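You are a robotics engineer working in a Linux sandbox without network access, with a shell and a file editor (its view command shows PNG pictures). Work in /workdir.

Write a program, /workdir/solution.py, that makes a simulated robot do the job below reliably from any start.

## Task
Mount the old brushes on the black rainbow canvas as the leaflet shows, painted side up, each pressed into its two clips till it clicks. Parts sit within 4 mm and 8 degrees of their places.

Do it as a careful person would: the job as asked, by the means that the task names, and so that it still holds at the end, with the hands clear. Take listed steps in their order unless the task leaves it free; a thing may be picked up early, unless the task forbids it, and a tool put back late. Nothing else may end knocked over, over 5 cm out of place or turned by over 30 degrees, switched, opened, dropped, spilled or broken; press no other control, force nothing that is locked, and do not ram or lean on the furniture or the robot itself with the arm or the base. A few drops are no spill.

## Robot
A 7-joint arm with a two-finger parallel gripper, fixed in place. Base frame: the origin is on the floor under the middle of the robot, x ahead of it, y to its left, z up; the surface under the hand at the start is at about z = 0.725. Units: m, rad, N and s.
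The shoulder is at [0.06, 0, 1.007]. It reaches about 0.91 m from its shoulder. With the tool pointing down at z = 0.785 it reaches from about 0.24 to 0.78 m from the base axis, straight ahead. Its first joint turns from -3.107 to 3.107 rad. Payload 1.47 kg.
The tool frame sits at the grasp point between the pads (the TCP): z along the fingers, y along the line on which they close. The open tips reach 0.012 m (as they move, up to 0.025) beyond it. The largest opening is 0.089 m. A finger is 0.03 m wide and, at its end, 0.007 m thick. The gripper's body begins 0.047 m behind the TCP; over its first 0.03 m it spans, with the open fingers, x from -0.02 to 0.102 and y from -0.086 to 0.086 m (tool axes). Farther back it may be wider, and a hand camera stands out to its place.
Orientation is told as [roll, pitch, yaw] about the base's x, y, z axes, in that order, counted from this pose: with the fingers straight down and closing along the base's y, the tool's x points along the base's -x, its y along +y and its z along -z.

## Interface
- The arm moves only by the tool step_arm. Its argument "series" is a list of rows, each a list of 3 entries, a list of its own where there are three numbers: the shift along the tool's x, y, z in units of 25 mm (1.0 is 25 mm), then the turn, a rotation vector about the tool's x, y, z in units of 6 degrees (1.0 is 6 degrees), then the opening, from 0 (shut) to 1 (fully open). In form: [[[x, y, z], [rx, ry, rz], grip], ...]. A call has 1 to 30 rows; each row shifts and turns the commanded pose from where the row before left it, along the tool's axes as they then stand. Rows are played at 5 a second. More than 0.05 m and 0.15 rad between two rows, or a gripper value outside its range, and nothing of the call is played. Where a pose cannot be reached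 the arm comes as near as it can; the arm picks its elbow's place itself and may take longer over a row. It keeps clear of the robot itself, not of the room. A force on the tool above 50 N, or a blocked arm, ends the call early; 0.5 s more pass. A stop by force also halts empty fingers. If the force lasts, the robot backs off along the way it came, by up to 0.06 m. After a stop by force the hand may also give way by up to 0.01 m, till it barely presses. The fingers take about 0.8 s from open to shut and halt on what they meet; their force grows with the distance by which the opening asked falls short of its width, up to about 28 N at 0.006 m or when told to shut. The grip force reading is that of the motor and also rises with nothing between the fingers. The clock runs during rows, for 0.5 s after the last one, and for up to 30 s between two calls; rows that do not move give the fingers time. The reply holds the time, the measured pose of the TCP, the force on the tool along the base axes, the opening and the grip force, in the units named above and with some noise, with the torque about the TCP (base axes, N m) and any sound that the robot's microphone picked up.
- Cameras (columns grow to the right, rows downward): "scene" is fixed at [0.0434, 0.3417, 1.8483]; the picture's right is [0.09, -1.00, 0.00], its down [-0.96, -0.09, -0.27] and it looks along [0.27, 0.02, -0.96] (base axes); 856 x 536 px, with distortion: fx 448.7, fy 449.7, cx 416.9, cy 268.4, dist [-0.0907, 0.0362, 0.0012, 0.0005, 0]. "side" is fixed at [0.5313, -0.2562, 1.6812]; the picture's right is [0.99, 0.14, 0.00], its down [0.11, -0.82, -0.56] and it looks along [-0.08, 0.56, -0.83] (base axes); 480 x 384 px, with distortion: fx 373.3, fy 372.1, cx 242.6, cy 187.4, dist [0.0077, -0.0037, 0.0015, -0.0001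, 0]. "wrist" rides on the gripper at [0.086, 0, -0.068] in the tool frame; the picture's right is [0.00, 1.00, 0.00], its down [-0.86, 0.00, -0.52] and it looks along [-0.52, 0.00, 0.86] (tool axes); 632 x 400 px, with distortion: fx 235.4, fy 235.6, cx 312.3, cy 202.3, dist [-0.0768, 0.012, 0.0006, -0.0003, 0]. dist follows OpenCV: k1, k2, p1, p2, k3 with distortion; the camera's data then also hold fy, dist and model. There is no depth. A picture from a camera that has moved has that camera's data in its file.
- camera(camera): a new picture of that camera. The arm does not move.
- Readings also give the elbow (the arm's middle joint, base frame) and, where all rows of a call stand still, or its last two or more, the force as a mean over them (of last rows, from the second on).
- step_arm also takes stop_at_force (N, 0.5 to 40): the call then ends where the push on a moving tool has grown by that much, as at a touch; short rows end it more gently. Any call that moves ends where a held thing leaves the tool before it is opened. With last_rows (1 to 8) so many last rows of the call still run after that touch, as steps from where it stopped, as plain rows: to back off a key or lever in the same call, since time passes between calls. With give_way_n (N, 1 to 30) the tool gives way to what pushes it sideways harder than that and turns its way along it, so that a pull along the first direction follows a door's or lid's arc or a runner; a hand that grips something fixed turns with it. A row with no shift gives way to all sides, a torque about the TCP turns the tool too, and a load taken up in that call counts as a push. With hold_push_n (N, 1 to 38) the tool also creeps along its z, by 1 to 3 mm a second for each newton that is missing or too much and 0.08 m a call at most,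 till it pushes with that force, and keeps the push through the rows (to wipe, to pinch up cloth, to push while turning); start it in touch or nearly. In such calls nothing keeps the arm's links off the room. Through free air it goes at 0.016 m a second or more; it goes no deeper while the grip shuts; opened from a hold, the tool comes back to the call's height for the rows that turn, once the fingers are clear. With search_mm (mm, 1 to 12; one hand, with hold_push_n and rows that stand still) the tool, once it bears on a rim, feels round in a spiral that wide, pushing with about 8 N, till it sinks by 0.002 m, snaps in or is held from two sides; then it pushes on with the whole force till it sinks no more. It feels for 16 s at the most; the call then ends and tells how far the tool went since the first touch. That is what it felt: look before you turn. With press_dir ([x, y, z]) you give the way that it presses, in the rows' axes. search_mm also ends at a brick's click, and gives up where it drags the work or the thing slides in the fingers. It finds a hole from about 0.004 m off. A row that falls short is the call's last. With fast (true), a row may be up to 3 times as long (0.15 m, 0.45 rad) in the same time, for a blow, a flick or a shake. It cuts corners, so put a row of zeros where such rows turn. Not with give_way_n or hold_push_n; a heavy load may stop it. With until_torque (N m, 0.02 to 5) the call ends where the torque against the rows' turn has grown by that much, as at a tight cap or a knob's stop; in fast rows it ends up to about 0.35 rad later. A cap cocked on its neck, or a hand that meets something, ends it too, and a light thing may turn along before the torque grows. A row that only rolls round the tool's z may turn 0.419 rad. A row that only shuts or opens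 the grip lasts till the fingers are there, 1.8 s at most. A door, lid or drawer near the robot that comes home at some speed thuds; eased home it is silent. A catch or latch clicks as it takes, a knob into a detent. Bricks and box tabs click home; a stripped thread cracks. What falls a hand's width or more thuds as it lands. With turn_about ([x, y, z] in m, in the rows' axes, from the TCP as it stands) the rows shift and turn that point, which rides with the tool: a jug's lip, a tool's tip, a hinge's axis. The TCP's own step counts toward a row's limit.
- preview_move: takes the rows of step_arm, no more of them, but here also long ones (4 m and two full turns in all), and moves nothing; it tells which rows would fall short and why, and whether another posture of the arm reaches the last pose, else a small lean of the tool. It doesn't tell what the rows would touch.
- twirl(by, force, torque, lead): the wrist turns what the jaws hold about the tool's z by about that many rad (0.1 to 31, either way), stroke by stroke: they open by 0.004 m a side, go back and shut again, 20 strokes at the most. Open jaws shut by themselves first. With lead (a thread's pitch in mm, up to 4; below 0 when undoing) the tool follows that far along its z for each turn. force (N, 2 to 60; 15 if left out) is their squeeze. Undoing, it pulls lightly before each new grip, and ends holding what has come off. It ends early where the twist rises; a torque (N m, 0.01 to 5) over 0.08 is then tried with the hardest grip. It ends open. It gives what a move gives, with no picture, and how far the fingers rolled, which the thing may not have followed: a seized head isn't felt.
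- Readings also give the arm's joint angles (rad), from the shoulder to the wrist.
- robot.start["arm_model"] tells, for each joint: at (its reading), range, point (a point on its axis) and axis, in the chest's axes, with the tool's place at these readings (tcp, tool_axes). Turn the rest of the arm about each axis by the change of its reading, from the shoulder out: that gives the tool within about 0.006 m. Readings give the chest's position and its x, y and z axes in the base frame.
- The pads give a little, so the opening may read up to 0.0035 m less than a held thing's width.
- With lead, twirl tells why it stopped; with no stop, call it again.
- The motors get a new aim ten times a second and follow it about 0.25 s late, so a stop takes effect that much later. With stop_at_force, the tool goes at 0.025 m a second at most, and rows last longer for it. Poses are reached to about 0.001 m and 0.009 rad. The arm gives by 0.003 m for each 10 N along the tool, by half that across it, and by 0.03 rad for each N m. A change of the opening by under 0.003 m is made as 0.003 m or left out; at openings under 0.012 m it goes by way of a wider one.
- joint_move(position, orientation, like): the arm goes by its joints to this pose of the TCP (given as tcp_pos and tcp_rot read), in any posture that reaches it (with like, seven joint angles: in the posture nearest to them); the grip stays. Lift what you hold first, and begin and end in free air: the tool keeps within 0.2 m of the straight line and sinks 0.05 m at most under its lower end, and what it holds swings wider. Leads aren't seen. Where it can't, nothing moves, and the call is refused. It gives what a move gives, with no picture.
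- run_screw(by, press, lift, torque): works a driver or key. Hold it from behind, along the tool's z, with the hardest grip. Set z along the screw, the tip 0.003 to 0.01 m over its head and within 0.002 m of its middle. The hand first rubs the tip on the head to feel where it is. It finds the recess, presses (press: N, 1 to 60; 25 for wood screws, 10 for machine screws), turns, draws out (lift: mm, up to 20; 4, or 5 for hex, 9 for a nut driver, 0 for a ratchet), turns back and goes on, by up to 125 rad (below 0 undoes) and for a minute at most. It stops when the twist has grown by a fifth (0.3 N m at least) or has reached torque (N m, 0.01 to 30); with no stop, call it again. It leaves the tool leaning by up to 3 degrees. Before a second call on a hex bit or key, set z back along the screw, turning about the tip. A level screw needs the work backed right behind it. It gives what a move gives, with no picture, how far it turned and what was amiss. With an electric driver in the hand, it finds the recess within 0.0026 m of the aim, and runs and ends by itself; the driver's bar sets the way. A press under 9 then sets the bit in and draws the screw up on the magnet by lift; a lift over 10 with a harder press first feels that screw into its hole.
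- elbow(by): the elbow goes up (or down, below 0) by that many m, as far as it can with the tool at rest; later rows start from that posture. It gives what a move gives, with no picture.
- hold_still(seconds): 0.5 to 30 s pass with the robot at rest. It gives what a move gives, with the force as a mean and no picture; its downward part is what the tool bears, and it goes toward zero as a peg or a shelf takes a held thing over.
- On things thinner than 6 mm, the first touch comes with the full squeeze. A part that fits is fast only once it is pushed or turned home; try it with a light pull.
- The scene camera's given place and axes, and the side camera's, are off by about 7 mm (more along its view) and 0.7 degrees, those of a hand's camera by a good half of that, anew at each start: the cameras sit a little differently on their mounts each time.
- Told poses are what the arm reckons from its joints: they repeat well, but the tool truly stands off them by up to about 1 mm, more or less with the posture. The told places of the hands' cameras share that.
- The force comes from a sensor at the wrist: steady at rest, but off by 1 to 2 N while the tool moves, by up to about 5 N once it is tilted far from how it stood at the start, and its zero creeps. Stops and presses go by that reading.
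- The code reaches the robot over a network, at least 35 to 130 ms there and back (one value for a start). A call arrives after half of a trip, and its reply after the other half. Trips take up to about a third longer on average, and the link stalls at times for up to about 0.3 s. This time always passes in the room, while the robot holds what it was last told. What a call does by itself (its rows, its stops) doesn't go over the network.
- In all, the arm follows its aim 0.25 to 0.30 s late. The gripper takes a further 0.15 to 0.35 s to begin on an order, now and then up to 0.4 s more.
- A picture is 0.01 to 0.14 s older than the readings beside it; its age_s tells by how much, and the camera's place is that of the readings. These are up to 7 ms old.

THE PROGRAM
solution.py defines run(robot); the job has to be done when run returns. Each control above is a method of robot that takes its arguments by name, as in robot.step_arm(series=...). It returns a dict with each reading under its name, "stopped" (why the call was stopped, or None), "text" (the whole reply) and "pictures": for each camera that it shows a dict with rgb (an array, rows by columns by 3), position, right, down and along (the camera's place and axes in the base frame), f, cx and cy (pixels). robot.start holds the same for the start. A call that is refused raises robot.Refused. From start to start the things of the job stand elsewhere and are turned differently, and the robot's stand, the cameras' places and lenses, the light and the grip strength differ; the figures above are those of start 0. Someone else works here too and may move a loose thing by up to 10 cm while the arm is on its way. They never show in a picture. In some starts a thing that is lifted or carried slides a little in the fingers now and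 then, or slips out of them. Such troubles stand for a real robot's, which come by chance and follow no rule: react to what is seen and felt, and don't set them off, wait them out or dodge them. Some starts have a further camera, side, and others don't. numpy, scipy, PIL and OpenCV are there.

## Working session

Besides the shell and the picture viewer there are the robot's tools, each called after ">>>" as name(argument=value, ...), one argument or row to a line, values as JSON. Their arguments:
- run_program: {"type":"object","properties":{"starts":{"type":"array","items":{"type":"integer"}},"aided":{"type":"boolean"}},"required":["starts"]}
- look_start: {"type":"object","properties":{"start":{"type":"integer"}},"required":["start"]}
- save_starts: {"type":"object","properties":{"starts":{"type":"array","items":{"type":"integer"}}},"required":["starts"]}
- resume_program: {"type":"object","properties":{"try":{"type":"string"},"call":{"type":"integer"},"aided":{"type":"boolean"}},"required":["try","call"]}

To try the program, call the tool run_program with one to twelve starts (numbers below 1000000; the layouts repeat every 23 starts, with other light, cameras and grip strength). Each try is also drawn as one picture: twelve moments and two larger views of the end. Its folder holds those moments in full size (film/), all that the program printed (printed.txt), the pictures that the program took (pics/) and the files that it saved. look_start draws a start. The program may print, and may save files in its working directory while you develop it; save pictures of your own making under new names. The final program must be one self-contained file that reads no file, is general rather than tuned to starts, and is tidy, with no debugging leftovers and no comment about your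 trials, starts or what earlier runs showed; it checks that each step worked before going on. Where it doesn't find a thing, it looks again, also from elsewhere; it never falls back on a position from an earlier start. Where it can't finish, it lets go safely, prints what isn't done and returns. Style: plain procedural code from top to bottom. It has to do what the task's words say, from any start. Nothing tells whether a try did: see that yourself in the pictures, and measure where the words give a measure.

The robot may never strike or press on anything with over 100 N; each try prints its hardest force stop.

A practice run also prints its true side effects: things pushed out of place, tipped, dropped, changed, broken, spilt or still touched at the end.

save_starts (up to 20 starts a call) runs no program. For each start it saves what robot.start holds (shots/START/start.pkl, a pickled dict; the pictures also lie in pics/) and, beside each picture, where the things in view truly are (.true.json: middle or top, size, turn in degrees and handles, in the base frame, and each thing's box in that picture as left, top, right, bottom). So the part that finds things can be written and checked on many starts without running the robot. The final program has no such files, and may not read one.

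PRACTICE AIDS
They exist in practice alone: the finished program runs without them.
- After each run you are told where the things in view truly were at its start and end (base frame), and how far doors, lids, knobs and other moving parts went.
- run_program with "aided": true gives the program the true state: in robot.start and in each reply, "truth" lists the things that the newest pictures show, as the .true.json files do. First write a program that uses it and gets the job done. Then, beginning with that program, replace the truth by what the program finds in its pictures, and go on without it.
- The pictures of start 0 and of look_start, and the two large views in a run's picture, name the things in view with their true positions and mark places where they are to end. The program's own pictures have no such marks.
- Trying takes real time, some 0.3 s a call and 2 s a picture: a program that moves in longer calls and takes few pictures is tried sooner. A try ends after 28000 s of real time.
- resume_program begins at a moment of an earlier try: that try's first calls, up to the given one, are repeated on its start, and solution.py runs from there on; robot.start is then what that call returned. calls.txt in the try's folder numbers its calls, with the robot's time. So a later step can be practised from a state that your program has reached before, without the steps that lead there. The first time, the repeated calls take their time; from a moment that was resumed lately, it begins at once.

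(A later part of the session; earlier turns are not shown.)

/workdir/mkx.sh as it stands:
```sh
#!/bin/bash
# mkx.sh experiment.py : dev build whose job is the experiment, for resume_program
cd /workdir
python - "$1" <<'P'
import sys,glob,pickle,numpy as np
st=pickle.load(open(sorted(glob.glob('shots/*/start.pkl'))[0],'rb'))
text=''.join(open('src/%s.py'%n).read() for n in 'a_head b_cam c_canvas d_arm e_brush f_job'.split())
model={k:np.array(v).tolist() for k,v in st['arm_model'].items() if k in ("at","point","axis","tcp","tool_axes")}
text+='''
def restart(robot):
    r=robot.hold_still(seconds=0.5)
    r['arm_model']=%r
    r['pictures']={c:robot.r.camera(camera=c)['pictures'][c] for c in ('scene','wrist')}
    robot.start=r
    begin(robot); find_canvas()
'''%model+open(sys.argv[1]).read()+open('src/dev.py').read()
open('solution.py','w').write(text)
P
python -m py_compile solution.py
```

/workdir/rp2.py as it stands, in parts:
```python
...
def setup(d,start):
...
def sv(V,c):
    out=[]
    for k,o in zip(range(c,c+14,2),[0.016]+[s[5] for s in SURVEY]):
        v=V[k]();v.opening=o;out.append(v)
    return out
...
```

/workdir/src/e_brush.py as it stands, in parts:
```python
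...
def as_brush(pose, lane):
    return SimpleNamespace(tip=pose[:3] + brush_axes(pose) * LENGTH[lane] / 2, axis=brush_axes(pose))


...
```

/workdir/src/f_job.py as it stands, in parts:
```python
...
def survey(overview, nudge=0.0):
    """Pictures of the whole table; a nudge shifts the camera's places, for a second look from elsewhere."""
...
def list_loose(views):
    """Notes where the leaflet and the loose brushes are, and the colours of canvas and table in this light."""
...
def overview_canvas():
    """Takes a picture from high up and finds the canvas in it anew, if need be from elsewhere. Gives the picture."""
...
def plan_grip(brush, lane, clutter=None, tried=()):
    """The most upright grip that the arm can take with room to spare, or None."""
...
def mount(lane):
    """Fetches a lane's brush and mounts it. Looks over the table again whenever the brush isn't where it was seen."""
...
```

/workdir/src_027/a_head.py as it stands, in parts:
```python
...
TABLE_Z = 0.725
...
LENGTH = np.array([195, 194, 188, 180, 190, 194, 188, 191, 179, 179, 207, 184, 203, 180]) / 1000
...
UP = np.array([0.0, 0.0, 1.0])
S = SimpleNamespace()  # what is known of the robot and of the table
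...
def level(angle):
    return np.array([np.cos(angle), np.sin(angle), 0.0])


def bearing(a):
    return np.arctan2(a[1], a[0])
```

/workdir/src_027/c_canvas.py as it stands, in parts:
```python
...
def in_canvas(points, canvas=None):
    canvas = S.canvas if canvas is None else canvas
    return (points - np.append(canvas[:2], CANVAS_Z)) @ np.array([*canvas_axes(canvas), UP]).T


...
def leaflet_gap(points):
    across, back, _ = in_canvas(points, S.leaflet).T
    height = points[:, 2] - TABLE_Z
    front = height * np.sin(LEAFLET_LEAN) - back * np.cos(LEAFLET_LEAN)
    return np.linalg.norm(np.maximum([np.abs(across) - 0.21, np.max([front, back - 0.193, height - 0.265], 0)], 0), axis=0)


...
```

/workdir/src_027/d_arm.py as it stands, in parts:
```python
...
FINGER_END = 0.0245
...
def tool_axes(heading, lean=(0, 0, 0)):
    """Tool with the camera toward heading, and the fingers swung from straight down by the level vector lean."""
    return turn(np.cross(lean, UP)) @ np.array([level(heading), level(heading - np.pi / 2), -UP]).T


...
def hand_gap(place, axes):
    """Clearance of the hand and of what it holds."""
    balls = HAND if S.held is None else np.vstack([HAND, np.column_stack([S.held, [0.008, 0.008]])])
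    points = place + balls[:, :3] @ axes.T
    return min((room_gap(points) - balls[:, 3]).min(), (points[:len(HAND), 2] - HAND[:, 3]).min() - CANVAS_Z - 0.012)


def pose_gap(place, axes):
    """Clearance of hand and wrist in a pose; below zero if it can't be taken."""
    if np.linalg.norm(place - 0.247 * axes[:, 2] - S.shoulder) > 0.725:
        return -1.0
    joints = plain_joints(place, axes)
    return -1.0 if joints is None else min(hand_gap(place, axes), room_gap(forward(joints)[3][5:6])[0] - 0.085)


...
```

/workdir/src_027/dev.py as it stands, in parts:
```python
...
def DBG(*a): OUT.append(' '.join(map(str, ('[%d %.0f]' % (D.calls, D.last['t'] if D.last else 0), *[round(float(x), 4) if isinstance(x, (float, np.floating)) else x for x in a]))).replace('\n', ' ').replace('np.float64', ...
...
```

```bash
cd /workdir && cat src/b_cam.py src/e_brush.py
```

```text
# ---------------------------------------------------------------- cameras

def make_view(picture, on_hand=True, opening=0.0):
    u, _, vt = np.linalg.svd(np.array([picture["right"], picture["down"], picture["along"]], float).T)
    return SimpleNamespace(rgb=np.asarray(picture["rgb"], np.float32), axes=u @ vt, on_hand=on_hand, opening=opening,
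                           place=np.array(picture["position"], float), dist=np.array(picture.get("dist", [0] * 5), float),
                           focal=np.array([picture["f"], picture.get("fy", picture["f"])], float),
                           middle=np.array([picture["cx"], picture["cy"]], float))


def eye(view):
    """Place and axes of a view's camera, corrected for how the hand camera sits on its mount."""
    if not view.on_hand:
        return view.place, view.axes
    return view.place + view.axes @ S.mount[:3], view.axes @ turn(S.mount[3:])


def project(view, points):
    place, axes = eye(view)
    c = (points - place) @ axes
    depth = np.maximum(c[..., 2], 0.5 * np.hypot(c[..., 0], c[..., 1]) + 1e-9)
    x, y = c[..., 0] / depth, c[..., 1] / depth
    k1, k2, p1, p2, k3 = view.dist
    r2 = x * x + y * y
    k = 1 + r2 * (k1 + r2 * (k2 + r2 * k3))
    bent = np.stack([x * k + 2 * p1 * x * y + p2 * (r2 + 2 * x * x), y * k + p1 * (r2 + 2 * y * y) + 2 * p2 * x * y], -1)
    return bent * view.focal + view.middle


def sample(view, points, image=None):
    """Colours at a 2-d array of points, and where these are in the picture and not behind the fingers."""
    px = project(view, points).astype(np.float32)
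    height, width = view.rgb.shape[:2]
    x, y = px[..., 0], px[..., 1]
    seen = (x > 1) & (x < width - 2) & (y > 1) & (y < height - 2)
    if view.on_hand:
        side, down = np.abs(x - view.middle[0]) / view.focal[0], (y - view.middle[1]) / view.focal[1]
        inner = view.opening * 4.0
        outer = inner + 0.17 + 0.55 * np.maximum(down - 0.1, 0) + 1.5 * np.maximum(down - 0.5, 0)
        seen &= ~((down > 0.06) & (side > inner - 0.04) & (side < outer)) & (down < 0.6)
    return cv2.remap(view.rgb if image is None else image, x, y, cv2.INTER_LINEAR), seen


def grid(origin, across, along):
    """Points origin + across[j] + along[i] as rows by columns."""
    return origin + across[None, :, :] + along[:, None, :]


def peak(values):
    """Index of each row's maximum, refined by a parabola, and its height."""
    rows = np.arange(len(values))
    i = np.clip(values.argmax(1), 1, values.shape[1] - 2)
    a, b, c = values[rows, i - 1], values[rows, i], values[rows, i + 1]
    return i + np.clip(0.5 * (a - c) / np.minimum(a - 2 * b + c, -1e-9), -1, 1), b


# ---------------------------------------------------------------- seeing brushes

# Stretches in log-chroma (red over green, yellow over blue), pale to full: the seven paints, table and wood, grey.
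TINTS = np.array([[[-0.15, 0.35], [-0.27, 0.7]], [[0.0, 0.36], [0.09, 1.2]], [[0.29, 0.6], [0.48, 0.98]],
                  [[0.45, 0.25], [1.0, 0.6]], [[0.17, -0.06], [0.55, 0.05]], [[0.2, -0.18], [0.45, -0.33]],
                  [[-0.17, -0.28], [-0.47, -0.7]], [[0.02, 0.1], [0.23, 0.42]], [[0.0, 0.0], [0.02, 0.1]]], np.float32)


def chroma(rgb):
    log = np.log(rgb + 20)
    return np.stack([log[..., 0] - log[..., 1], (log[..., 0] + log[..., 1]) / 2 - log[..., 2]], -1)


def paint_map(view, colours):
    """Picture with four channels: how surely a pixel shows one of these paints, its chroma and its log brightness."""
    rgb = cv2.GaussianBlur(view.rgb, (0, 0), 0.6)
    tint, gaps = chroma(rgb) - S.cast, []
    for pale, full in TINTS:
        along = np.clip((tint - pale) @ (full - pale) / ((full - pale) @ (full - pale)), 0, 1)
        off = tint - pale - along[..., None] * (full - pale)
        gaps.append(np.hypot(off[..., 0], off[..., 1]))
    own, other = np.min([gaps[k] for k in colours], 0), np.min(np.delete(gaps, colours, 0), 0)
    return np.dstack([np.clip(0.5 + (other - own) / 0.25, 0, 1), tint, 0.35 * np.log(rgb.mean(-1) + 10)]).astype(np.float32)


def half_width(lane, s):
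    """Half of a brush's width and of its thickness at distances s from the handle's tip."""
    back = LENGTH[lane] - s
    handle = np.minimum(np.interp(s, [0, 0.03, 0.045], [0.0031, 0.0053, RADIUS]),
                        np.interp(back, [0.068, 0.08], [0.0046, RADIUS]))
    if HEAD_WIDTH[lane]:
        head = [np.interp(back, [0.025, 0.068], [end, 0.0046]) for end in (HEAD_WIDTH[lane] / 2, 0.0022)]
    else:
        head = [np.interp(back, [0, 0.005, 0.015, 0.057, 0.068], [0.0008, 0.003, 0.0055, RADIUS, 0.0046])] * 2
    return [np.where(back > 0.068, handle, size) for size in head]


def brush_axes(poses):
    yaw, pitch = poses[..., 3], poses[..., 4]
    return np.stack([np.cos(yaw) * np.cos(pitch), np.sin(yaw) * np.cos(pitch), np.sin(pitch)], -1)


def outline_match(views, maps, lane, poses, margin):
    """How well brush poses [x, y, z, yaw, pitch] match, from 0 to about 1.

    A pose gains by the contrast across its outline, and loses where a bar goes on beyond its ends."""
    length, beyond = LENGTH[lane], margin + np.array([0.001, 0.004, 0.008, 0.014, 0.022])
    s = np.concatenate([np.linspace(0.002, length - 0.002, 36), -beyond, length + beyond])
    within = (s > 0) & (s < length)
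    wide, thick = half_width(lane, s)
    axis = brush_axes(poses)
    line = poses[:, None, :3] + (length / 2 - s)[:, None] * axis[:, None]
    weight = np.append(np.tile(np.where(within, 1, -1.2), 2), [2, 2, 2, 1, 1, 1])
    painted = np.append(np.tile(np.interp(s, [0.02, 0.06], [0, 0.35]), 2), [0, 0, 0, 0.35, 0.35, 0.35])
    total, number = 0, 0
    for view, image in zip(views, maps):
        side = np.cross(axis, eye(view)[0] - poses[:, :3])
        side /= np.linalg.norm(side, axis=1, keepdims=True)
        half = np.sqrt(wide ** 2 + (thick ** 2 - wide ** 2) * side[:, 2:] ** 2)
        points = []
        for out, apart in ((-margin, 0), (margin, 0.008 + HEAD_WIDTH[lane] / 4 * (s > 0))):
            flank = np.where(within, np.maximum(half + out, 0), apart)[..., None] * side[:, None]
            ends = [poses[:, :3] + sign * (length / 2 + out) * axis + t * spread * side
                    for sign, spread in ((1, 0.0012), (-1, HEAD_WIDTH[lane] / 4)) for t in (-1, 0, 1)]
            points += [line - flank, line + flank, np.stack(ends, 1)]
        values, seen = sample(view, np.concatenate(points, 1), image)
        (inside, outside), seen = np.split(values, 2, 1), np.logical_and(*np.split(seen, 2, 1))
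        step = np.tanh(np.linalg.norm(inside[..., 1:] - outside[..., 1:], axis=-1) / 0.3) * (1 - outside[..., 0])
        contrast = painted * (inside[..., 0] - outside[..., 0]) + (1 - painted) * step
        total, number = total + (contrast * seen) @ weight, number + seen @ np.maximum(weight, 0)
    return total / (number + 8)


def fit_brush(views, maps, lane, pose, spread, margins):
    """Refines a brush pose by drawing poses round the best ones so far. Gives the pose and its match."""
    chance, scatter = np.random.default_rng(0), np.diag(np.square(spread))
    highest = CANVAS_Z + (0.028 if np.all(np.abs(in_canvas(pose[:3])[:2]) < [HALF_U + 0.015, HALF_V + 0.015]) else 0.008)
    for margin in margins:
        poses = chance.multivariate_normal(pose, scatter, 200, method="eigh")
        slant = np.abs(np.sin(poses[:, 4])) * LENGTH[lane] / 2
        sunk, afloat = np.maximum(TABLE_Z + 0.003 + slant - poses[:, 2], 0), np.maximum(poses[:, 2] - highest, 0)
        unlikely = 20 * sunk + 10 * afloat + 2 * slant
        best = poses[np.argsort(unlikely - outline_match(views, maps, lane, poses, margin))[:20]]
        least_spread = margin * np.array([0.1, 0.1, 0.1, 1.5, 1.5])
        scatter = (best - pose).T @ (best - pose) / len(best) + np.diag(np.square(least_spread))
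        pose = best.mean(0)
    return pose, outline_match(views, maps, lane, pose[None], margins[-1])[0]


def loose_ground(points, colours):
    """Where paint of these colours belongs to loose brushes: not on the leaflet, in its band or in a filled lane."""
    u, v, _ = np.moveaxis(in_canvas(points), -1, 0)
    across, back, _ = np.moveaxis(in_canvas(points, S.leaflet), -1, 0)
    lane = np.clip(np.round(u / LANE_PITCH + 6.5), 0, LANES - 1)
    fixed = np.isin(lane // 2, colours) & ((v < -0.055) | np.isin(lane, S.mounted))
    fixed &= (np.abs(u) < HALF_U + 0.004) & (np.abs(v) < HALF_V + 0.006)
    return (np.abs(u) < 0.59) & (v > -0.35) & (v < 0.42) & ~fixed & ~((np.abs(across) < 0.22) & (back > -0.005))


def spot_bars(views, colours):
    """Rough poses of the strongest bars of these paints on the table."""
    step, maps = 0.0025, [paint_map(view, colours)[..., 0].copy() for view in views]
    u, v = np.meshgrid(np.arange(-0.65, 0.65, step), np.arange(-0.35, 0.42, step))
    x, y = np.meshgrid(*[np.arange(-34, 35) * step] * 2)
    best, poses = np.zeros(u.shape, np.float32), np.zeros(u.shape + (5,))
    for height in (-0.012, 0.006):
        points = on_canvas(u, v, height + 0.018 * ((np.abs(u) < HALF_U) & (np.abs(v) < HALF_V)))
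        paint, number = 0, 0.5
        for view, image in zip(views, maps):
            values, seen = sample(view, points, image)
            weight = seen * (eye(view)[0][2] - CANVAS_Z) ** 2 / ((eye(view)[0] - points) ** 2).sum(-1) * 2
            paint, number = paint + values * weight, number + weight
        paint = (paint / number * loose_ground(points, colours)).astype(np.float32)
        for angle in np.radians(np.arange(0, 180, 7.5)):
            along, off = np.abs(x * np.cos(angle) + y * np.sin(angle)), np.abs(y * np.cos(angle) - x * np.sin(angle))
            core, flank = (along < 0.08) & (off < 0.006), (along < 0.08) & (off > 0.012) & (off < 0.02)
            response = cv2.filter2D(paint, -1, (core / core.sum() - flank / flank.sum()).astype(np.float32))
            better = response > best
            best[better], poses[better, :3], poses[better, 3] = response[better], points[better], S.canvas[2] + angle
    bars = []
    while len(bars) < 3 + 3 * len(colours) and best.max() > 0.12:
        pose = poses[np.unravel_index(best.argmax(), best.shape)].copy()
        along, off = ((poses[..., :3] - pose[:3]) @ level(pose[3] + angle) for angle in (0, np.pi / 2))
        best[(np.abs(along) < 0.17) & (np.abs(off) < 0.012 + 0.08 * np.abs(along))] = 0
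        bars.append(pose)
    return bars


def end_looks(view, lane, pose, sign, blend=np.max):
    """How speckled and how vivid the handle's end (sign 1) or the head (sign -1) of a brush is, or None if it is hidden."""
    along = np.outer(sign * (LENGTH[lane] / 2 - np.arange(0.004, 0.034, 0.0005)), brush_axes(pose))
    rgb, seen = sample(view, grid(pose[:3], along, np.outer(np.linspace(-0.0015, 0.0015, 5), level(pose[3] + np.pi / 2))))
    if seen.mean() < 0.4:
        return None
    light = np.log(blend(rgb, axis=-1) + 10)
    vivid = np.median((light + np.linalg.norm(chroma(rgb), axis=-1))[seen]) + np.percentile(light[seen], 25)
    return np.median(np.abs(light - cv2.GaussianBlur(light, (25, 1), 4))[seen]), vivid


def right_way_round(views, lane, pose):
    """How much duller and more speckled the handle's end is than the head: from -1 to 1."""
    ends = [(end_looks(view, lane, pose, 1), end_looks(view, lane, pose, -1)) for view in views]
    signs = [np.tanh(0.6 * np.log((tip[0] + 0.004) / (head[0] + 0.004)) + (head[1] - tip[1]) / 1.2)
             for tip, head in ends if tip and head]
    return np.mean(signs or [0.0])


def paint_colour(views, pose):
    """The paint that most of a bar's colourful pixels show."""
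    points = grid(pose[:3], np.outer(np.linspace(-0.004, 0.004, 5), level(pose[3] + np.pi / 2)),
                  np.outer(np.linspace(-0.08, 0.08, 60), brush_axes(pose)))
    samples = [sample(view, points) for view in views]
    tint = np.concatenate([chroma(rgb[seen]) - S.cast for rgb, seen in samples] + [np.zeros((1, 2))])
    vivid = np.linalg.norm(tint - TINTS[7, 0] - np.outer(np.clip(tint[:, 1] - 0.1, 0, 0.3), [0.65, 1]), axis=1)
    hues = bearing(tint[vivid >= np.percentile(vivid, 70)].T)
    return int(np.bincount(np.abs(wrap(bearing(TINTS[:7].mean(1).T) - hues[:, None])).argmin(1)).argmax())


def match_both_types(views, maps, colour, pose):
    """Fits the flat and the pointed brush of a colour to a bar, either way round: {lane: (pose, match)}."""
    fits = {}
    for lane in (2 * colour, 2 * colour + 1):
        for flip in (0, np.pi):
            poses = np.array([pose + [*(slide * level(pose[3] + swing)), swing + flip, 0]
                              for slide in np.arange(-0.072, 0.073, 0.004) for swing in (-0.06, -0.03, 0, 0.03, 0.06)])
            first = poses[outline_match(views, maps, lane, poses, 0.004).argmax()]
            margins = [0.004] * 3 + [0.003] * 3 + [0.002] * 4
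            fit, match = fit_brush(views, maps, lane, first, [0.005, 0.005, 0.008, 0.03, 0.1], margins)
            match += 0.2 * right_way_round(views, lane, fit) - 0.1
            if lane not in fits or match > fits[lane][1]:
                fits[lane] = (fit, match)
    return fits


def sight_of(view, pose):
    """The share of a brush that is in a view and not behind the fingers or the leaflet."""
    line = pose[:3] + np.outer(np.linspace(-0.1, 0.1, 11), level(pose[3]))
    rays = line + np.linspace(0.1, 0.9, 9)[:, None, None] * (eye(view)[0] - line)
    return (sample(view, line[None])[1][0] & (leaflet_gap(rays.reshape(-1, 3)).reshape(9, -1).min(0) > 0)).mean()


def spot_brushes(views, colours, known=()):
    """Adds to the known loose brushes those of these colours: their fits as either type, and how flat their heads look."""
    found, maps = list(known), {}
    for bar in spot_bars(views, colours):
        merit = [sight_of(view, bar) ** 3 / np.linalg.norm(eye(view)[0] - bar[:3]) for view in views]
        chosen = [i for i in np.argsort(merit)[::-1][:3] if merit[i] >= 0.3 * max(merit)]
        colour = paint_colour([views[i] for i in chosen], bar)
        if colour in colours:
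            maps.update({(i, colour): paint_map(views[i], [colour]) for i in chosen if (i, colour) not in maps})
            fits = match_both_types([views[i] for i in chosen], [maps[i, colour] for i in chosen], colour, bar)
            pose, match = max(fits.values(), key=lambda fit: fit[1])
            found.append(SimpleNamespace(colour=colour, fits=fits, flatness=flatness(fits), pose=pose, match=match))
    brushes = []
    for brush in sorted(found, key=lambda brush: -brush.match):
        listed = any(same_bar(brush.pose, other.pose) for other in brushes)
        if brush.match > 0.28 and not listed and not is_mounted(brush.pose):
            brushes.append(brush)
    return brushes


def flatness(fits):
    return sum(match if HEAD_WIDTH[lane] else -match for lane, (_, match) in fits.items())


def same_bar(a, b):
    along, off = ((a[:3] - b[:3]) @ level(b[3] + angle) for angle in (0, np.pi / 2))
    return abs(along) < 0.13 and abs(off) < 0.009 and abs(np.sin(a[3] - b[3])) < 0.2


def is_mounted(pose):
    return any(same_bar(pose, lane_pose(lane)) and pose[2] < lane_pose(lane)[2] + 0.007 for lane in S.mounted)


def as_brush(pose, lane):
    return SimpleNamespace(tip=pose[:3] + brush_axes(pose) * LENGTH[lane] / 2, axis=brush_axes(pose))


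def see_again(view, lane, guess):
    """Fits both brushes of a lane's colour near a guessed pose in one close view."""
    maps = [paint_map(view, [lane // 2])]
    poses = np.array([guess + [*(aside * level(guess[3] + np.pi / 2)), swing, 0]
                      for aside in np.arange(-0.03, 0.031, 0.002) for swing in np.arange(-0.24, 0.25, 0.03)])
    return match_both_types([view], maps, lane // 2, poses[outline_match([view], maps, lane, poses, 0.004).argmax()])


def see_in_depth(views, lane, guess):
    """Fits a brush in two close views, from its fit in the first. Gives the pose and its match."""
    maps, place = [paint_map(view, [lane // 2]) for view in views], eye(views[0])[0]
    heights = np.arange(TABLE_Z + 0.003, CANVAS_Z + 0.045, 0.003)
    rays = [guess[:3] + sign * brush_axes(guess) * LENGTH[lane] / 2 - place for sign in (1, -1)]
    tips, heads = (place + np.outer((z.ravel() - place[2]) / ray[2], ray)
                   for z, ray in zip(np.meshgrid(heights, heights), rays))
    axis = (tips - heads) / np.linalg.norm(tips - heads, axis=1, keepdims=True)
    poses = np.column_stack([tips - axis * LENGTH[lane] / 2, bearing(axis.T), np.arcsin(axis[:, 2])])
    first = poses[outline_match(views, maps, lane, poses, 0.003).argmax()]
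    margins = [0.003] * 3 + [0.0018] * 4 + [0.001] * 5
    pose, _ = fit_brush(views, maps, lane, first, [0.003, 0.003, 0.003, 0.02, 0.04], margins)
    match = outline_match(views, maps, lane, pose[None], 0.002)[0]
    match = min(match, outline_match(views[1:], maps[1:], lane, pose[None], 0.002)[0] + 0.15)
    for height in (TABLE_Z + RADIUS, REST_Z + RADIUS):
        if abs(pose[2] - height) < 0.002 and abs(pose[4]) < 0.02:
            pose[2], pose[4] = height, 0
    return pose, match


def clutter_beside(view, brush, lane):
    """How much of a rest or of another brush lies beside a brush, for each mm along it and across it (-24 to 24)."""
    along = np.arange(-0.02, LENGTH[lane] + 0.02, 0.001)
    across = np.outer(np.arange(-24, 25) * 0.001, level(bearing(brush.axis) - np.pi / 2))
    points = grid(brush.tip, across, -np.outer(along, brush.axis))
    values, seen = sample(view, points, paint_map(view, range(7)))
    wood = np.clip(((values[..., 1:3] - S.table_tint) @ [0.55, 0.83] - 0.08) / 0.08, 0, 1)
    return np.where(seen, np.maximum(values[..., 0], wood * (points[..., 2] < REST_Z + 0.003)), 0.3)


def gripped_as_seen(view, lane):
    """Tells whether the brush between the fingers lies where it was seen, and not some way along from there."""
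    tip, head = S.place + S.held @ S.axes.T
    axis, slides = unit(tip - head), np.arange(-0.11, 0.111, 0.002)
    poses = np.array([[*((tip + head) / 2 + slide * axis + aside * S.axes[:, 1]), bearing(axis) + swing, np.arcsin(axis[2])]
                      for slide in slides for aside in (-0.001, 0, 0.001) for swing in (-0.02, 0, 0.02)])
    match = outline_match([view], [paint_map(view, [lane // 2])], lane, poses, 0.002).reshape(len(slides), -1).max(1)
    DBG('as seen', match[np.abs(slides) < 0.005].max(), match.max(), slides[match.argmax()] * 1000)
    return match[np.abs(slides) < 0.005].max() > match.max() - 0.1


def slide_in_hand(before, after):
    """Follows the speckles of the held handle from one picture to a later one.

    Gives its ends in tool axes, or None if it has slid too far to tell."""
    place, axes = before.tool
    spots = grid(S.held[0] - [0, 0, 0.0045], np.outer(np.linspace(-0.0025, 0.0025, 7), [0, 1, 0]),
                 np.outer(np.arange(0.004, 0.066, 0.0005), unit(S.held[1] - S.held[0]))).reshape(-1, 3)
    spots = spots[sample(before, (place + spots @ axes.T)[None])[1][0]]
    pivot = np.array([0, 0, FINGER_END - 0.0045])
    textures = []
    for view in (before, after):
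        grey = np.log(view.rgb.mean(-1) + 10)
        textures.append(cv2.GaussianBlur(grey, (0, 0), 1.0) - cv2.GaussianBlur(grey, (7, 25), 1.0, sigmaY=5))

    def moved(points, slides):
        return np.array([(points - pivot) @ turn([0, tilt, 0]).T + pivot + [along, 0, down] for along, down, tilt in slides])

    def likeness(slides):
        then = sample(before, (place + spots @ axes.T)[None], textures[0])[0][0]
        now, seen = sample(before, place + moved(spots, slides) @ axes.T, textures[1])
        return (now * seen) @ then / np.sqrt(((now * seen) ** 2).sum(1) * (then @ then) + 1e-9)

    best = np.zeros(3)
    unmoved = likeness([best])[0] if len(spots) > 150 else 1.0
    DBG('  likeness', unmoved, len(spots))
    if unmoved > 0.85:
        return S.held
    for span, count in (([0.02, 0.003, 0.24], (81, 3, 13)), ([0.0008, 0.002, 0.04], (9, 5, 9))):
        slides = best + np.stack(np.meshgrid(*[np.linspace(-s, s, n) for s, n in zip(span, count)]), -1).reshape(-1, 3)
        best = slides[(likeness(slides) - 10 * np.abs(slides[:, 1]) - 0.2 * np.abs(slides[:, 2])).argmax()]
    DBG('  slid', best * 1000, likeness([best])[0])
    if likeness([best])[0] < 0.42:
        return None
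    return moved(S.held, [best])[0] if likeness([best])[0] > unmoved + 0.15 else S.held


def lane_brush(lane, height=SEAT_HEIGHT + 0.001):
    return SimpleNamespace(tip=on_canvas(LANE_U[lane], PEG_V[lane] - TIP_TO_PEG, height), axis=canvas_axes()[1])


def lane_pose(lane):
    brush = lane_brush(lane)
    return np.array([*(brush.tip - brush.axis * LENGTH[lane] / 2), bearing(brush.axis), 0])


def find_tip(strips, along):
    """Where a handle's tip begins, past the peg: at the first clear departure from the canvas's own hue."""
    paint = 0.06
    for rgb in strips:
        ground = np.percentile(rgb[:22].reshape(-1, 3), 70, axis=0)
        middle = rgb[:, 33:-33] / np.linalg.norm(ground)
        paint = paint + np.linalg.norm(np.cross(middle, unit(ground)), axis=-1).mean(1)
    rise = np.convolve(np.log(paint), [1, 1, 1, 1, 0, -1, -1, -1, -1], "valid")[7:64]
    first = np.argmax(rise > 0.6 * rise.max())
    return along[11 + first + rise[first:first + 7].argmax()]


def read_lane(views, lane):
    """Compares the paint on the handle in a lane, seen from both sides, with that of a brush lying on its clips.

    Gives the roll, how far the tip is short of its place, and how well that accounts for the pictures."""
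    brush, tint = lane_brush(lane), unit(PAINT_RGB[lane // 2] - PAINT_RGB[lane // 2].mean())
    along, across = np.arange(-0.008, LENGTH[lane] - 0.082, 0.0005), np.arange(-44, 45) * 0.00025
    shaft = (along > 0.03) & (np.abs(along - middle_offset(lane) + CLIP_GAP / 2) > 0.009)
    rolls, strips, profiles, errors = np.radians(np.arange(-177.5, 181, 2.5)), [], [], 0
    for view in views:
        sight = in_canvas(eye(view)[0]) - in_canvas(brush.tip)
        slant = np.arctan2(sight[0], sight[2])
        side = np.cos(slant) * canvas_axes()[0] - np.sin(slant) * UP
        rgb = sample(view, grid(brush.tip, np.outer(across, side), -np.outer(along, brush.axis)))[0]
        paint = rgb @ tint / (rgb.mean(-1) + 60)
        glare = np.clip((rgb.min(-1) - 120) / 60, 0, 1) * (np.abs(across) < 0.005)
        angle = slant + np.arcsin(np.clip(across / RADIUS, -1, 1)) - rolls[:, None] - PAINT_SKEW
        painted = np.clip((np.radians(135) - np.abs(wrap(angle))) / np.radians(30), 0, 1) * (np.abs(across) < RADIUS)
        model = cv2.GaussianBlur(painted, (13, 1), 2.5)[:, 8:-8]
        profiles.append((paint[shaft].mean(0) - np.median(paint[:6]), glare[shaft].mean(0), model))
        strips.append(rgb)
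    full = max(np.percentile([paint[8:-8] for paint, _, _ in profiles], 85), 0.12)
    for paint, glare, model in profiles:
        seen = np.clip(2 * paint / full - 0.4 + glare, 0, 1)
        errors = errors + np.min([np.abs(model - seen[8 + k:81 + k]).mean(1) + 0.001 * k * k for k in range(-7, 8)], 0) / 2
    return rolls[errors.argmin()], find_tip(strips, along), 1 - errors.min()
```

```bash
cd /workdir && ls runs | tail -15; sed -n 255,275p runs/027_start142/calls.txt | cut -c1-200; cat > x3.py <<'E'


def run(robot):
    restart(robot)
    S.mounted=list(range(8))
    list_loose(survey(overview_canvas()))
    ok=mount(8)
    DBG('RESULT',ok)
E
./mkx.sh x3.py
```

```text
027_start139
027_start140
027_start141
027_start142
027_start143
027_start144
027_start145
027_start146
027_start147
027_start148
027_start149
027_start158
028_start147
029_start147
030_start147
255 379.6 s step_arm
256 383.7 s step_arm
257 383.8 s camera
258 386.2 s step_arm
259 386.3 s camera
260 393.2 s step_arm
261 393.3 s camera
262 397.1 s step_arm
263 397.2 s camera
264 400.3 s step_arm
265 400.4 s camera
266 403.5 s step_arm
267 403.6 s camera
268 405.8 s step_arm
269 405.9 s camera
270 410.4 s step_arm
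271 410.6 s camera
272 412.4 s step_arm
273 412.6 s camera
274 415.7 s step_arm
275 415.9 s camera
```

>>> resume_program(
  try="027_start142",
  call=261,
  aided=true,
)

```text
start 142: the program ran to its end; ended at 712 s after 129 calls; force stops 0; side effects: none; picture: runs/031_start142/film.png
truly, at the start (base frame, m): black rainbow canvas middle [0.432, 0.256, 0.744], turned -47.0 degrees; flat green brush middle [0.138, 0.458, 0.749], turned 45.0 degrees; pointed green brush middle [0.206, 0.52, 0.749], turned 45.0 degrees; flat yellow brush middle [0.062, 0.451, 0.745], turned 44.0 degrees; pointed yellow brush middle [0.639, -0.011, 0.749], turned -139.0 degrees; pointed orange brush middle [0.782, 0.106, 0.749], turned -139.0 degrees; flat orange brush middle [0.269, 0.587, 0.749], turned 45.0 degrees; flat red brush middle [0.238, 0.553, 0.749], turned 45.0 degrees; pointed red brush middle [0.175, 0.486, 0.749], turned 45.0 degrees; flat pink brush middle [0.856, 0.144, 0.731], turned -150.0 degrees; pointed pink brush middle [0.535, -0.09, 0.731], turned 33.0 degrees; pointed purple brush middle [0.718, 0.039, 0.749], turned -139.0 degrees; flat purple brush middle [0.678, 0.015, 0.749], turned -139.0 degrees; pointed blue brush middle [0.328, 0.709, 0.731], turned -65.0 degrees; flat blue brush middle [0.64, -0.082, 0.746], turned 44.0 degrees; brush picture leaflet middle [0.599, 0.463, 0.858], turned -44.0 degrees
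truly, at the end (base frame, m): black rainbow canvas middle [0.433, 0.259, 0.744], turned -48.0 degrees; flat green brush middle [0.315, 0.389, 0.757], turned -48.0 degrees; pointed green brush middle [0.33, 0.366, 0.757], turned -48.0 degrees; flat yellow brush middle [0.348, 0.345, 0.757], turned -48.0 degrees; pointed yellow brush middle [0.357, 0.317, 0.757], turned -48.0 degrees; pointed orange brush middle [0.38, 0.302, 0.757], turned -48.0 degrees; flat orange brush middle [0.4, 0.284, 0.757], turned -48.0 degrees; flat red brush middle [0.423, 0.268, 0.757], turned -48.0 degrees; pointed red brush middle [0.438, 0.245, 0.757], turned -48.0 degrees; flat pink brush middle [0.882, 0.221, 0.731], turned -157.0 degrees; pointed pink brush middle [0.535, -0.09, 0.731], turned 33.0 degrees; pointed purple brush middle [0.718, 0.039, 0.749], turned -139.0 degrees; flat purple brush middle [0.678, 0.015, 0.749], turned -139.0 degrees; pointed blue brush middle [0.328, 0.709, 0.731], turned -65.0 degrees; flat blue brush middle [0.64, -0.082, 0.746], turned 44.0 degrees; brush picture leaflet middle [0.599, 0.463, 0.858], turned -44.0 degrees
```

```bash
cd /workdir && cut -c1-260 runs/031_start142/dbg.txt | head -120; cat runs/031_start142/printed.txt
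```

```text
[1 394]   > hold_still None [] [0.281, 0.073, -0.639, 2.4, 0.07, 0.684, -2.557]
[19 428] canvas [ 0.433  0.259 -0.834] 0.7142 [-0.186  2.997 -5.511  1.368  2.719 -3.39 ]
[19 428] leaflet [-0.031  0.166 -0.743] 0.8721 cast [0.04  0.064] [0.066 0.168]
[19 428] loose 0:0.66/0.06 0:0.63/0.05 1:0.62/0.01 1:0.62/-0.01 2:0.79/0.06 2:0.75/0.01 3:0.73/0.05 3:0.67/0.09 3:0.38/-0.18 4:0.80/0.11 4:0.60/-0.04 5:0.88/0.29 5:0.87/-0.26 6:0.95/0.28 6:0.92/-0.12
[21 448] track [ 0.006  0.061 -0.177] 1.0 0.994
[33 468] leaflet [-0.031  0.166 -0.743] 0.8774 cast [0.041 0.066] [0.067 0.167]
[33 468] loose 4:0.79/0.09 4:0.61/-0.04 5:0.88/0.31 5:0.86/-0.28 6:0.95/0.24 6:0.92/-0.53
[35 483] side 0.8952 0.0703 0.0932 err [-0.4  0.3 -0.6] z0.7304 p-0.1 t0
[37 491] side 0.8247 -0.0922 -0.0357 err [-63.2 458.6  -2. ] z0.7290 p0.4 t0
[39 495] track [0.369 0.157 0.332] 1.0 0.9937
[51 515] leaflet [-0.031  0.166 -0.743] 0.8783 cast [0.041 0.066] [0.066 0.167]
[51 515] loose 4:0.79/0.09 4:0.61/-0.03 5:0.88/0.26 5:0.87/-0.25 6:0.94/0.24 6:0.93/-0.61
[53 533]   > joint_move None [] [0.59, -0.337, 0.014, 2.142, 0.005, 1.335, -0.009]
[55 537] side 0.8873 0.0628 0.0935 err [-0.6 -0.1  0.4] z0.7314 p0.0 t0
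[57 544] side 0.8138 -0.0862 -0.0342 err [-60.9 459.4  -0.9] z0.7301 p1.0 t0
[59 548] track [-0.393 -0.305 -0.397] 1.0 1.0
[71 568] leaflet [-0.031  0.166 -0.743] 0.8764 cast [0.043 0.064] [0.064 0.166]
[71 568] loose 4:0.80/0.10 4:0.61/-0.03 5:0.88/0.31 5:0.86/-0.24 6:0.95/0.24 6:0.92/-0.58
[73 584]   > joint_move None [] [0.586, -0.335, 0.017, 2.14, 0.009, 1.339, -0.009]
[75 588] side 0.8901 0.0644 0.1032 err [-0.6 -0.3  0.5] z0.7315 p0.0 t0
[77 596] side 0.8085 -0.0928 -0.0303 err [-63.5 458.6  -2. ] z0.7290 p0.2 t0
[79 599] track [0.077 0.069 0.631] 1.0 0.9938
[91 620] leaflet [-0.031  0.166 -0.743] 0.8796 cast [0.04  0.065] [0.068 0.167]
[91 620] loose 4:0.78/0.09 4:0.60/-0.04 5:0.87/0.25 5:0.86/-0.25 6:0.94/0.26 6:0.92/-0.14
[93 635] side 0.8838 0.063 0.0893 err [-0.2 -0.3  0.6] z0.7316 p0.0 t0
[95 642] side 0.8191 -0.0901 -0.0429 err [-65.  458.2  -2.2] z0.7288 p0.2 t0
[97 646] track [-0.     0.156 -0.36 ] 1.0 0.9937
[109 666] leaflet [-0.031  0.166 -0.743] 0.882 cast [0.042 0.065] [0.065 0.166]
[109 666] loose 4:0.80/0.09 4:0.60/-0.03 5:0.88/0.30 5:0.86/-0.24 6:0.94/0.24 6:0.77/-0.01
[111 681] side 0.8908 0.0671 0.0899 err [-0.4  0.   0.3] z0.7313 p0.1 t0
[113 688] side 0.8082 -0.0833 -0.0348 err [-63.5 458.8  -1.4] z0.7296 p0.5 t0
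[115 692] track [ 0.05  -0.243 -0.505] 1.0 1.0
[127 712] leaflet [-0.031  0.166 -0.743] 0.8769 cast [0.039 0.068] [0.067 0.164]
[127 712] loose 4:0.78/0.09 4:0.61/-0.03 5:0.89/0.31 5:0.87/-0.26 6:0.94/0.24 6:0.92/-0.12
[127 712] RESULT False
[127 712] cpu 97.7958 pictures 60
```

View /workdir/runs/031_start142/film.png

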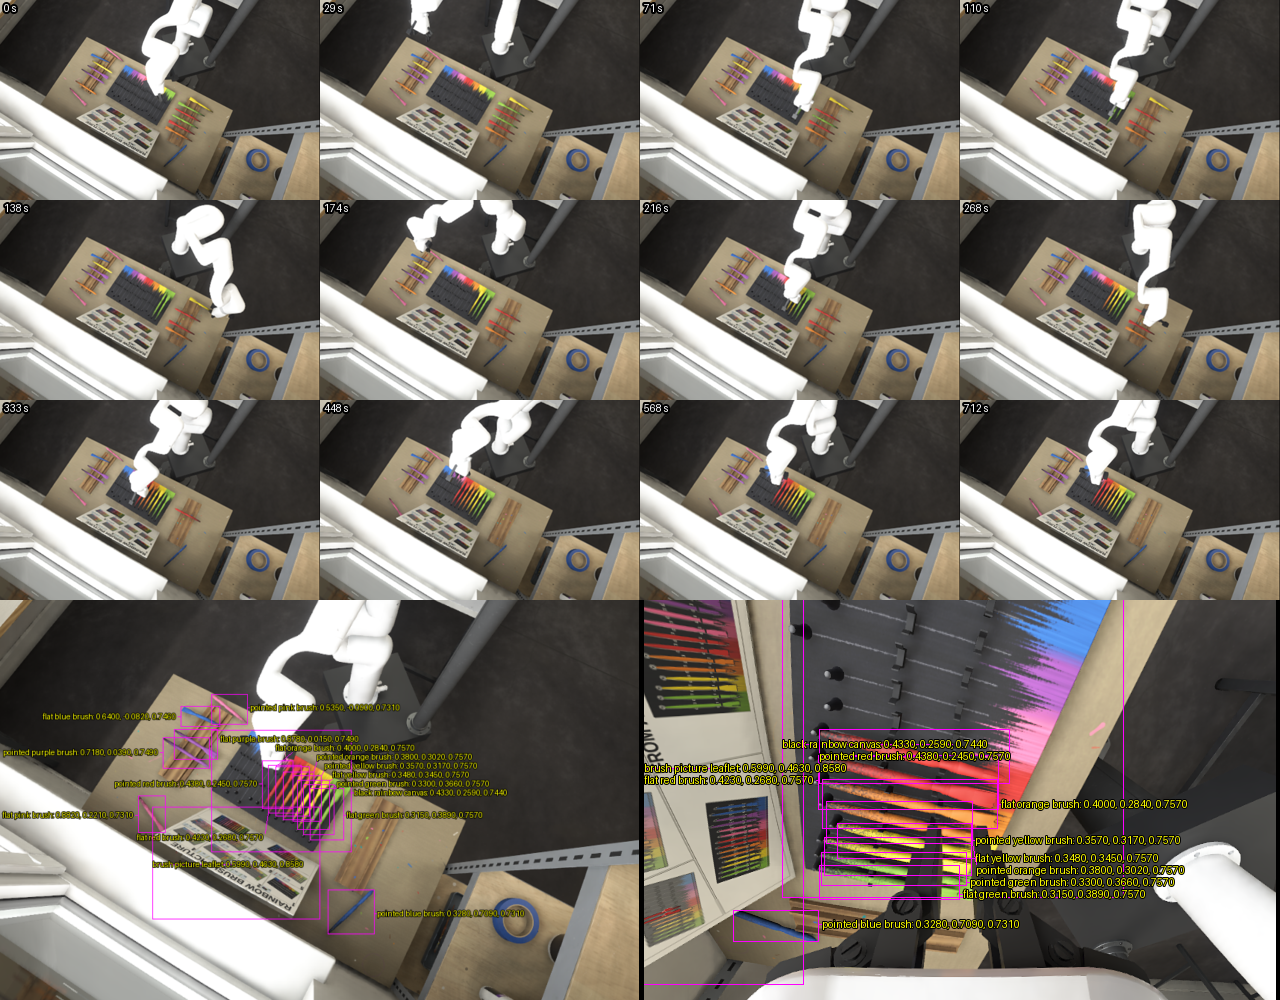

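```bash
cd /workdir && cat rp2.py | head -60; sed -n 240,275p src/f_job.py; grep -n "def room_gap" -A22 src/c_canvas.py;  grep -n "def leaflet_gap" -A14 src/c_canvas.py
```

```text
from rp import *
import pickle
def setup(d,start):
    V,share=views_of(d)
    st=pickle.load(open(sorted(glob.glob('shots/*/start.pkl'))[0],'rb'))
    S.model = {key: np.array(st["arm_model"][key], float) for key in ("at", "point", "axis", "tcp", "tool_axes")}
    S.model["axis"] /= np.linalg.norm(S.model["axis"], axis=1, keepdims=True)
    S.chest = np.array(st["chest position"], float); S.shoulder = S.chest + S.model["point"][1]
    S.held=None;S.mounted=[];S.lane=None
    S.leaflet=np.append(on_canvas(0, 0.15)[:2], S.canvas[2])
    S.first_view=V[min(V)]()
    return V
def sv(V,c):
    out=[]
    for k,o in zip(range(c,c+14,2),[0.016]+[s[5] for s in SURVEY]):
        v=V[k]();v.opening=o;out.append(v)
    return out
if __name__=='__main__':
    np.set_printoptions(precision=3)
    V=setup('runs/027_start147',147)
    list_loose(sv(V,sorted(V)[1]))
    S.mounted=[0]
    for c in (58,72,86):
        vs=sv(V,c); follow_canvas(vs[:1])
        list_loose(vs)
        print(c,[(b.colour,b.pose,round(b.match,2)) for b in S.loose if b.colour in(0,3)])
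        for bar in spot_bars(vs,[0]):
            merit = [sight_of(view, bar) ** 3 / np.linalg.norm(eye(view)[0] - bar[:3]) for view in vs]
            chosen = [vs[i] for i in np.argsort(merit)[::-1][:3] if merit[i] >= 0.3 * max(merit)]
            f=match_both_types(chosen,[paint_map(v,[0]) for v in chosen],0,bar)
            print('  bar',bar,paint_colour(chosen,bar),[(p,round(m,2)) for p,m in f.values()])
    S.mounted=[0]+list(range(2,14));S.lane=1
    vs=[V[526](),V[528]()]
    S.canvas,share=fit_canvas(vs,S.canvas,(0.016,0.01,0.005,0.003),free_lanes=[]);print(share)
    r,s,m=read_lane(vs,1);print(np.degrees(r),s,m)
    print(S.mount,S.canvas,S.room,S.leaflet,S.cast,S.table_tint)
    return next(((place, axes) for _, _, place, axes in sorted(options) if pose_gap(place, axes) > 0.025), None)


def look_down(brush, grip):
    """A picture of a brush from above its grip pose, with the camera as near over its tip as there is room."""
    place, axes = grip_pose(brush, grip.offset, grip.pitch, grip.roll)
    ahead = (brush.tip - place) @ axes[:, 0] - CAMERA_AT[0] + 0.004
    S.opening = 0.045
    for forth in (ahead, ahead - 0.015, ahead * 0.5, 0):
        spot = place + axes @ [forth, 0, -0.05]
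        spot[2] = max(spot[2], place[2] + 0.045)
        if pose_gap(spot, axes) > 0.012 and abs(winding(spot, axes) - winding(place, axes)) < 1:
            break
    travel(spot, axes)
    return look()


def suits(lane, flat):
    """Turns how flat a head looks into how well it suits a lane."""
    return flat if HEAD_WIDTH[lane] else -flat


def examine(found, lane, least_match, only_one):
    """Looks at a found brush from its side and from above; its type counts unless it is the only one in question.

    Gives its place and the clutter beside it, or None if it isn't there, or isn't the brush for this lane."""
    spot = side_view_pose(found.fits[lane][0])
    if spot is None:
        return None
    S.opening = 0.0
    travel(*spot)
    TAG('side', lane)
    side = look()
    fits = see_again(side, lane, found.fits[lane][0])
    pose, match = max(fits.values(), key=lambda fit: fit[1])
    DBG('side', match, flatness(fits), found.flatness, PERR(fits[lane][0], lane))
173:def room_gap(points):
174-    """Distance of points from the leaflet, and from the wall, sill and shelf round the table."""
175-    u, v, height = in_canvas(points, S.room).T
176-    return np.min([leaflet_gap(points), 0.4 - v, np.maximum(0.31 - v, 0.262 - height), np.maximum(u + 0.61, -0.08 - v)], 0)
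177-
178-
166:def leaflet_gap(points):
167-    across, back, _ = in_canvas(points, S.leaflet).T
168-    height = points[:, 2] - TABLE_Z
169-    front = height * np.sin(LEAFLET_LEAN) - back * np.cos(LEAFLET_LEAN)
170-    return np.linalg.norm(np.maximum([np.abs(across) - 0.21, np.max([front, back - 0.193, height - 0.265], 0)], 0), axis=0)
171-
172-
173-def room_gap(points):
174-    """Distance of points from the leaflet, and from the wall, sill and shelf round the table."""
175-    u, v, height = in_canvas(points, S.room).T
176-    return np.min([leaflet_gap(points), 0.4 - v, np.maximum(0.31 - v, 0.262 - height), np.maximum(u + 0.61, -0.08 - v)], 0)
177-
178-
```

```bash
cd /workdir && cat > v50.py <<'E'
from rp2 import *
np.set_printoptions(precision=3,suppress=True)
V=setup('runs/027_start142',142)
list_loose(sv(V,sorted(V)[1]))
print(S.shoulder,S.canvas,S.leaflet)
lane=8
for flip in (0,np.pi):
    pose=np.array([0.882,0.221,0.731,np.radians(-157+90)+flip,0])
    brush=as_brush(pose,lane)
    print(in_canvas(pose[:3]),plan_grip(brush,lane))
    middle, away = brush.tip - brush.axis * LENGTH[lane] / 2, level(bearing(brush.axis) + np.pi / 2)
    away *= np.sign(away @ (middle - S.shoulder))
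    behind = np.append((middle + 0.035 * away)[:2], TABLE_Z)
    print(np.linalg.norm((middle - S.shoulder)[:2]),leaflet_gap(behind[None]),in_canvas(behind))
    for way in (0.03,0.05,0.07,0.09):
        g=plan_grip(SimpleNamespace(tip=brush.tip - way * away, axis=brush.axis), lane); print(way,g)
    for lean in np.arange(0.2, 1.05, 0.1):
        axes, stroke = tool_axes(bearing(away), lean * away), (way + 0.029 - 0.008 * np.tan(lean)) * away
        place = behind - axes @ [-0.015, 0, FINGER_END]
        print(round(lean,1),[round(pose_gap(spot, axes),3) for spot in (place + 0.04 * UP, place - 0.006 * UP, place - stroke)],round(hand_gap(place,axes),3),np.linalg.norm(place - 0.247 * axes[:, 2] - S.shoulder).round(3))
E
python v50.py; sed -n 275,290p src/f_job.py
```

```text
[0.06  0.    1.007] [ 0.432  0.257 -0.83 ] [ 0.535  0.394 -0.78 ]
[ 0.33   0.308 -0.012] None
0.8510678116343021 [0.171] [ 0.342  0.341 -0.018]
0.03 namespace(offset=np.float64(0.08310000000000001), aside=0, opening=0.017, blocked=0, cost=np.float64(74.6199673727442), pitch=np.float64(0.10471975511965978), roll=np.float64(0.4188790204786391))
0.05 namespace(offset=np.float64(0.08310000000000001), aside=0, opening=0.017, blocked=0, cost=np.float64(41.7332104030415), pitch=np.float64(0.20943951023931956), roll=np.float64(0.3141592653589793))
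0.07 namespace(offset=np.float64(0.09110000000000001), aside=0, opening=0.017, blocked=0, cost=np.float64(19.562592371217065), pitch=np.float64(0.0), roll=np.float64(0.24434609527920614))
0.09 namespace(offset=np.float64(0.08310000000000001), aside=0, opening=0.017, blocked=0, cost=np.float64(9.467280416720428), pitch=np.float64(0.0), roll=np.float64(0.17453292519943295))
0.2 [-1.0, -1.0, -1.0] -0.048 0.847
0.3 [-1.0, -1.0, np.float64(0.03)] -0.039 0.821
0.4 [-1.0, -1.0, np.float64(0.029)] -0.029 0.795
0.5 [-1.0, -1.0, np.float64(0.026)] -0.018 0.771
0.6 [-1.0, -1.0, -1.0] -0.006 0.748
0.7 [-1.0, -1.0, -1.0] 0.006 0.727
0.8 [-1.0, -1.0, -1.0] 0.015 0.708
0.9 [-1.0, -1.0, -1.0] 0.009 0.692
1.0 [-1.0, -1.0, -1.0] 0.003 0.679
[ 0.33   0.308 -0.012] None
0.8510678116343021 [0.171] [ 0.342  0.341 -0.018]
0.03 namespace(offset=np.float64(0.08310000000000001), aside=0, opening=0.017, blocked=0, cost=np.float64(70.44101692195467), pitch=np.float64(0.0), roll=np.float64(-0.4188790204786391))
0.05 namespace(offset=np.float64(0.09110000000000001), aside=0, opening=0.017, blocked=0, cost=np.float64(46.97467970230403), pitch=np.float64(0.0), roll=np.float64(-0.3490658503988659))
0.07 namespace(offset=np.float64(0.09110000000000001), aside=0, opening=0.017, blocked=0, cost=np.float64(28.33158900907405), pitch=np.float64(0.0), roll=np.float64(-0.2792526803190927))
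0.09 namespace(offset=np.float64(0.08310000000000001), aside=0, opening=0.017, blocked=0, cost=np.float64(18.311595902485656), pitch=np.float64(0.20943951023931956), roll=np.float64(-0.20943951023931956))
0.2 [-1.0, -1.0, -1.0] -0.048 0.847
0.3 [-1.0, -1.0, np.float64(0.03)] -0.039 0.821
0.4 [-1.0, -1.0, np.float64(0.029)] -0.029 0.795
0.5 [-1.0, -1.0, np.float64(0.026)] -0.018 0.771
0.6 [-1.0, -1.0, -1.0] -0.006 0.748
0.7 [-1.0, -1.0, -1.0] 0.006 0.727
0.8 [-1.0, -1.0, -1.0] 0.015 0.708
0.9 [-1.0, -1.0, -1.0] 0.009 0.692
1.0 [-1.0, -1.0, -1.0] 0.003 0.679
    DBG('side', match, flatness(fits), found.flatness, PERR(fits[lane][0], lane))
    if match < least_match - 0.1 or paint_colour([side], pose) != lane // 2:
        return None
    found.fits, found.flatness = fits, flatness(fits)
    if suits(lane, found.flatness) < -0.07 and not only_one:
        return None
    grip = plan_grip(as_brush(fits[lane][0], lane), lane)
    if grip is None:
        draw_in(as_brush(fits[lane][0], lane), lane)
        return None
    TAG('hover', lane)
    views = [side, look_down(as_brush(fits[lane][0], lane), grip)]
    fits = {kind: see_in_depth(views, kind, fit[0]) for kind, fit in fits.items()}
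    found.flatness, (pose, match) = flatness(fits), fits[lane]
    DBG('hover', match, found.flatness, PERR(pose, lane), right_way_round(views, lane, pose))
    if right_way_round(views, lane, pose) < -0.1:
```

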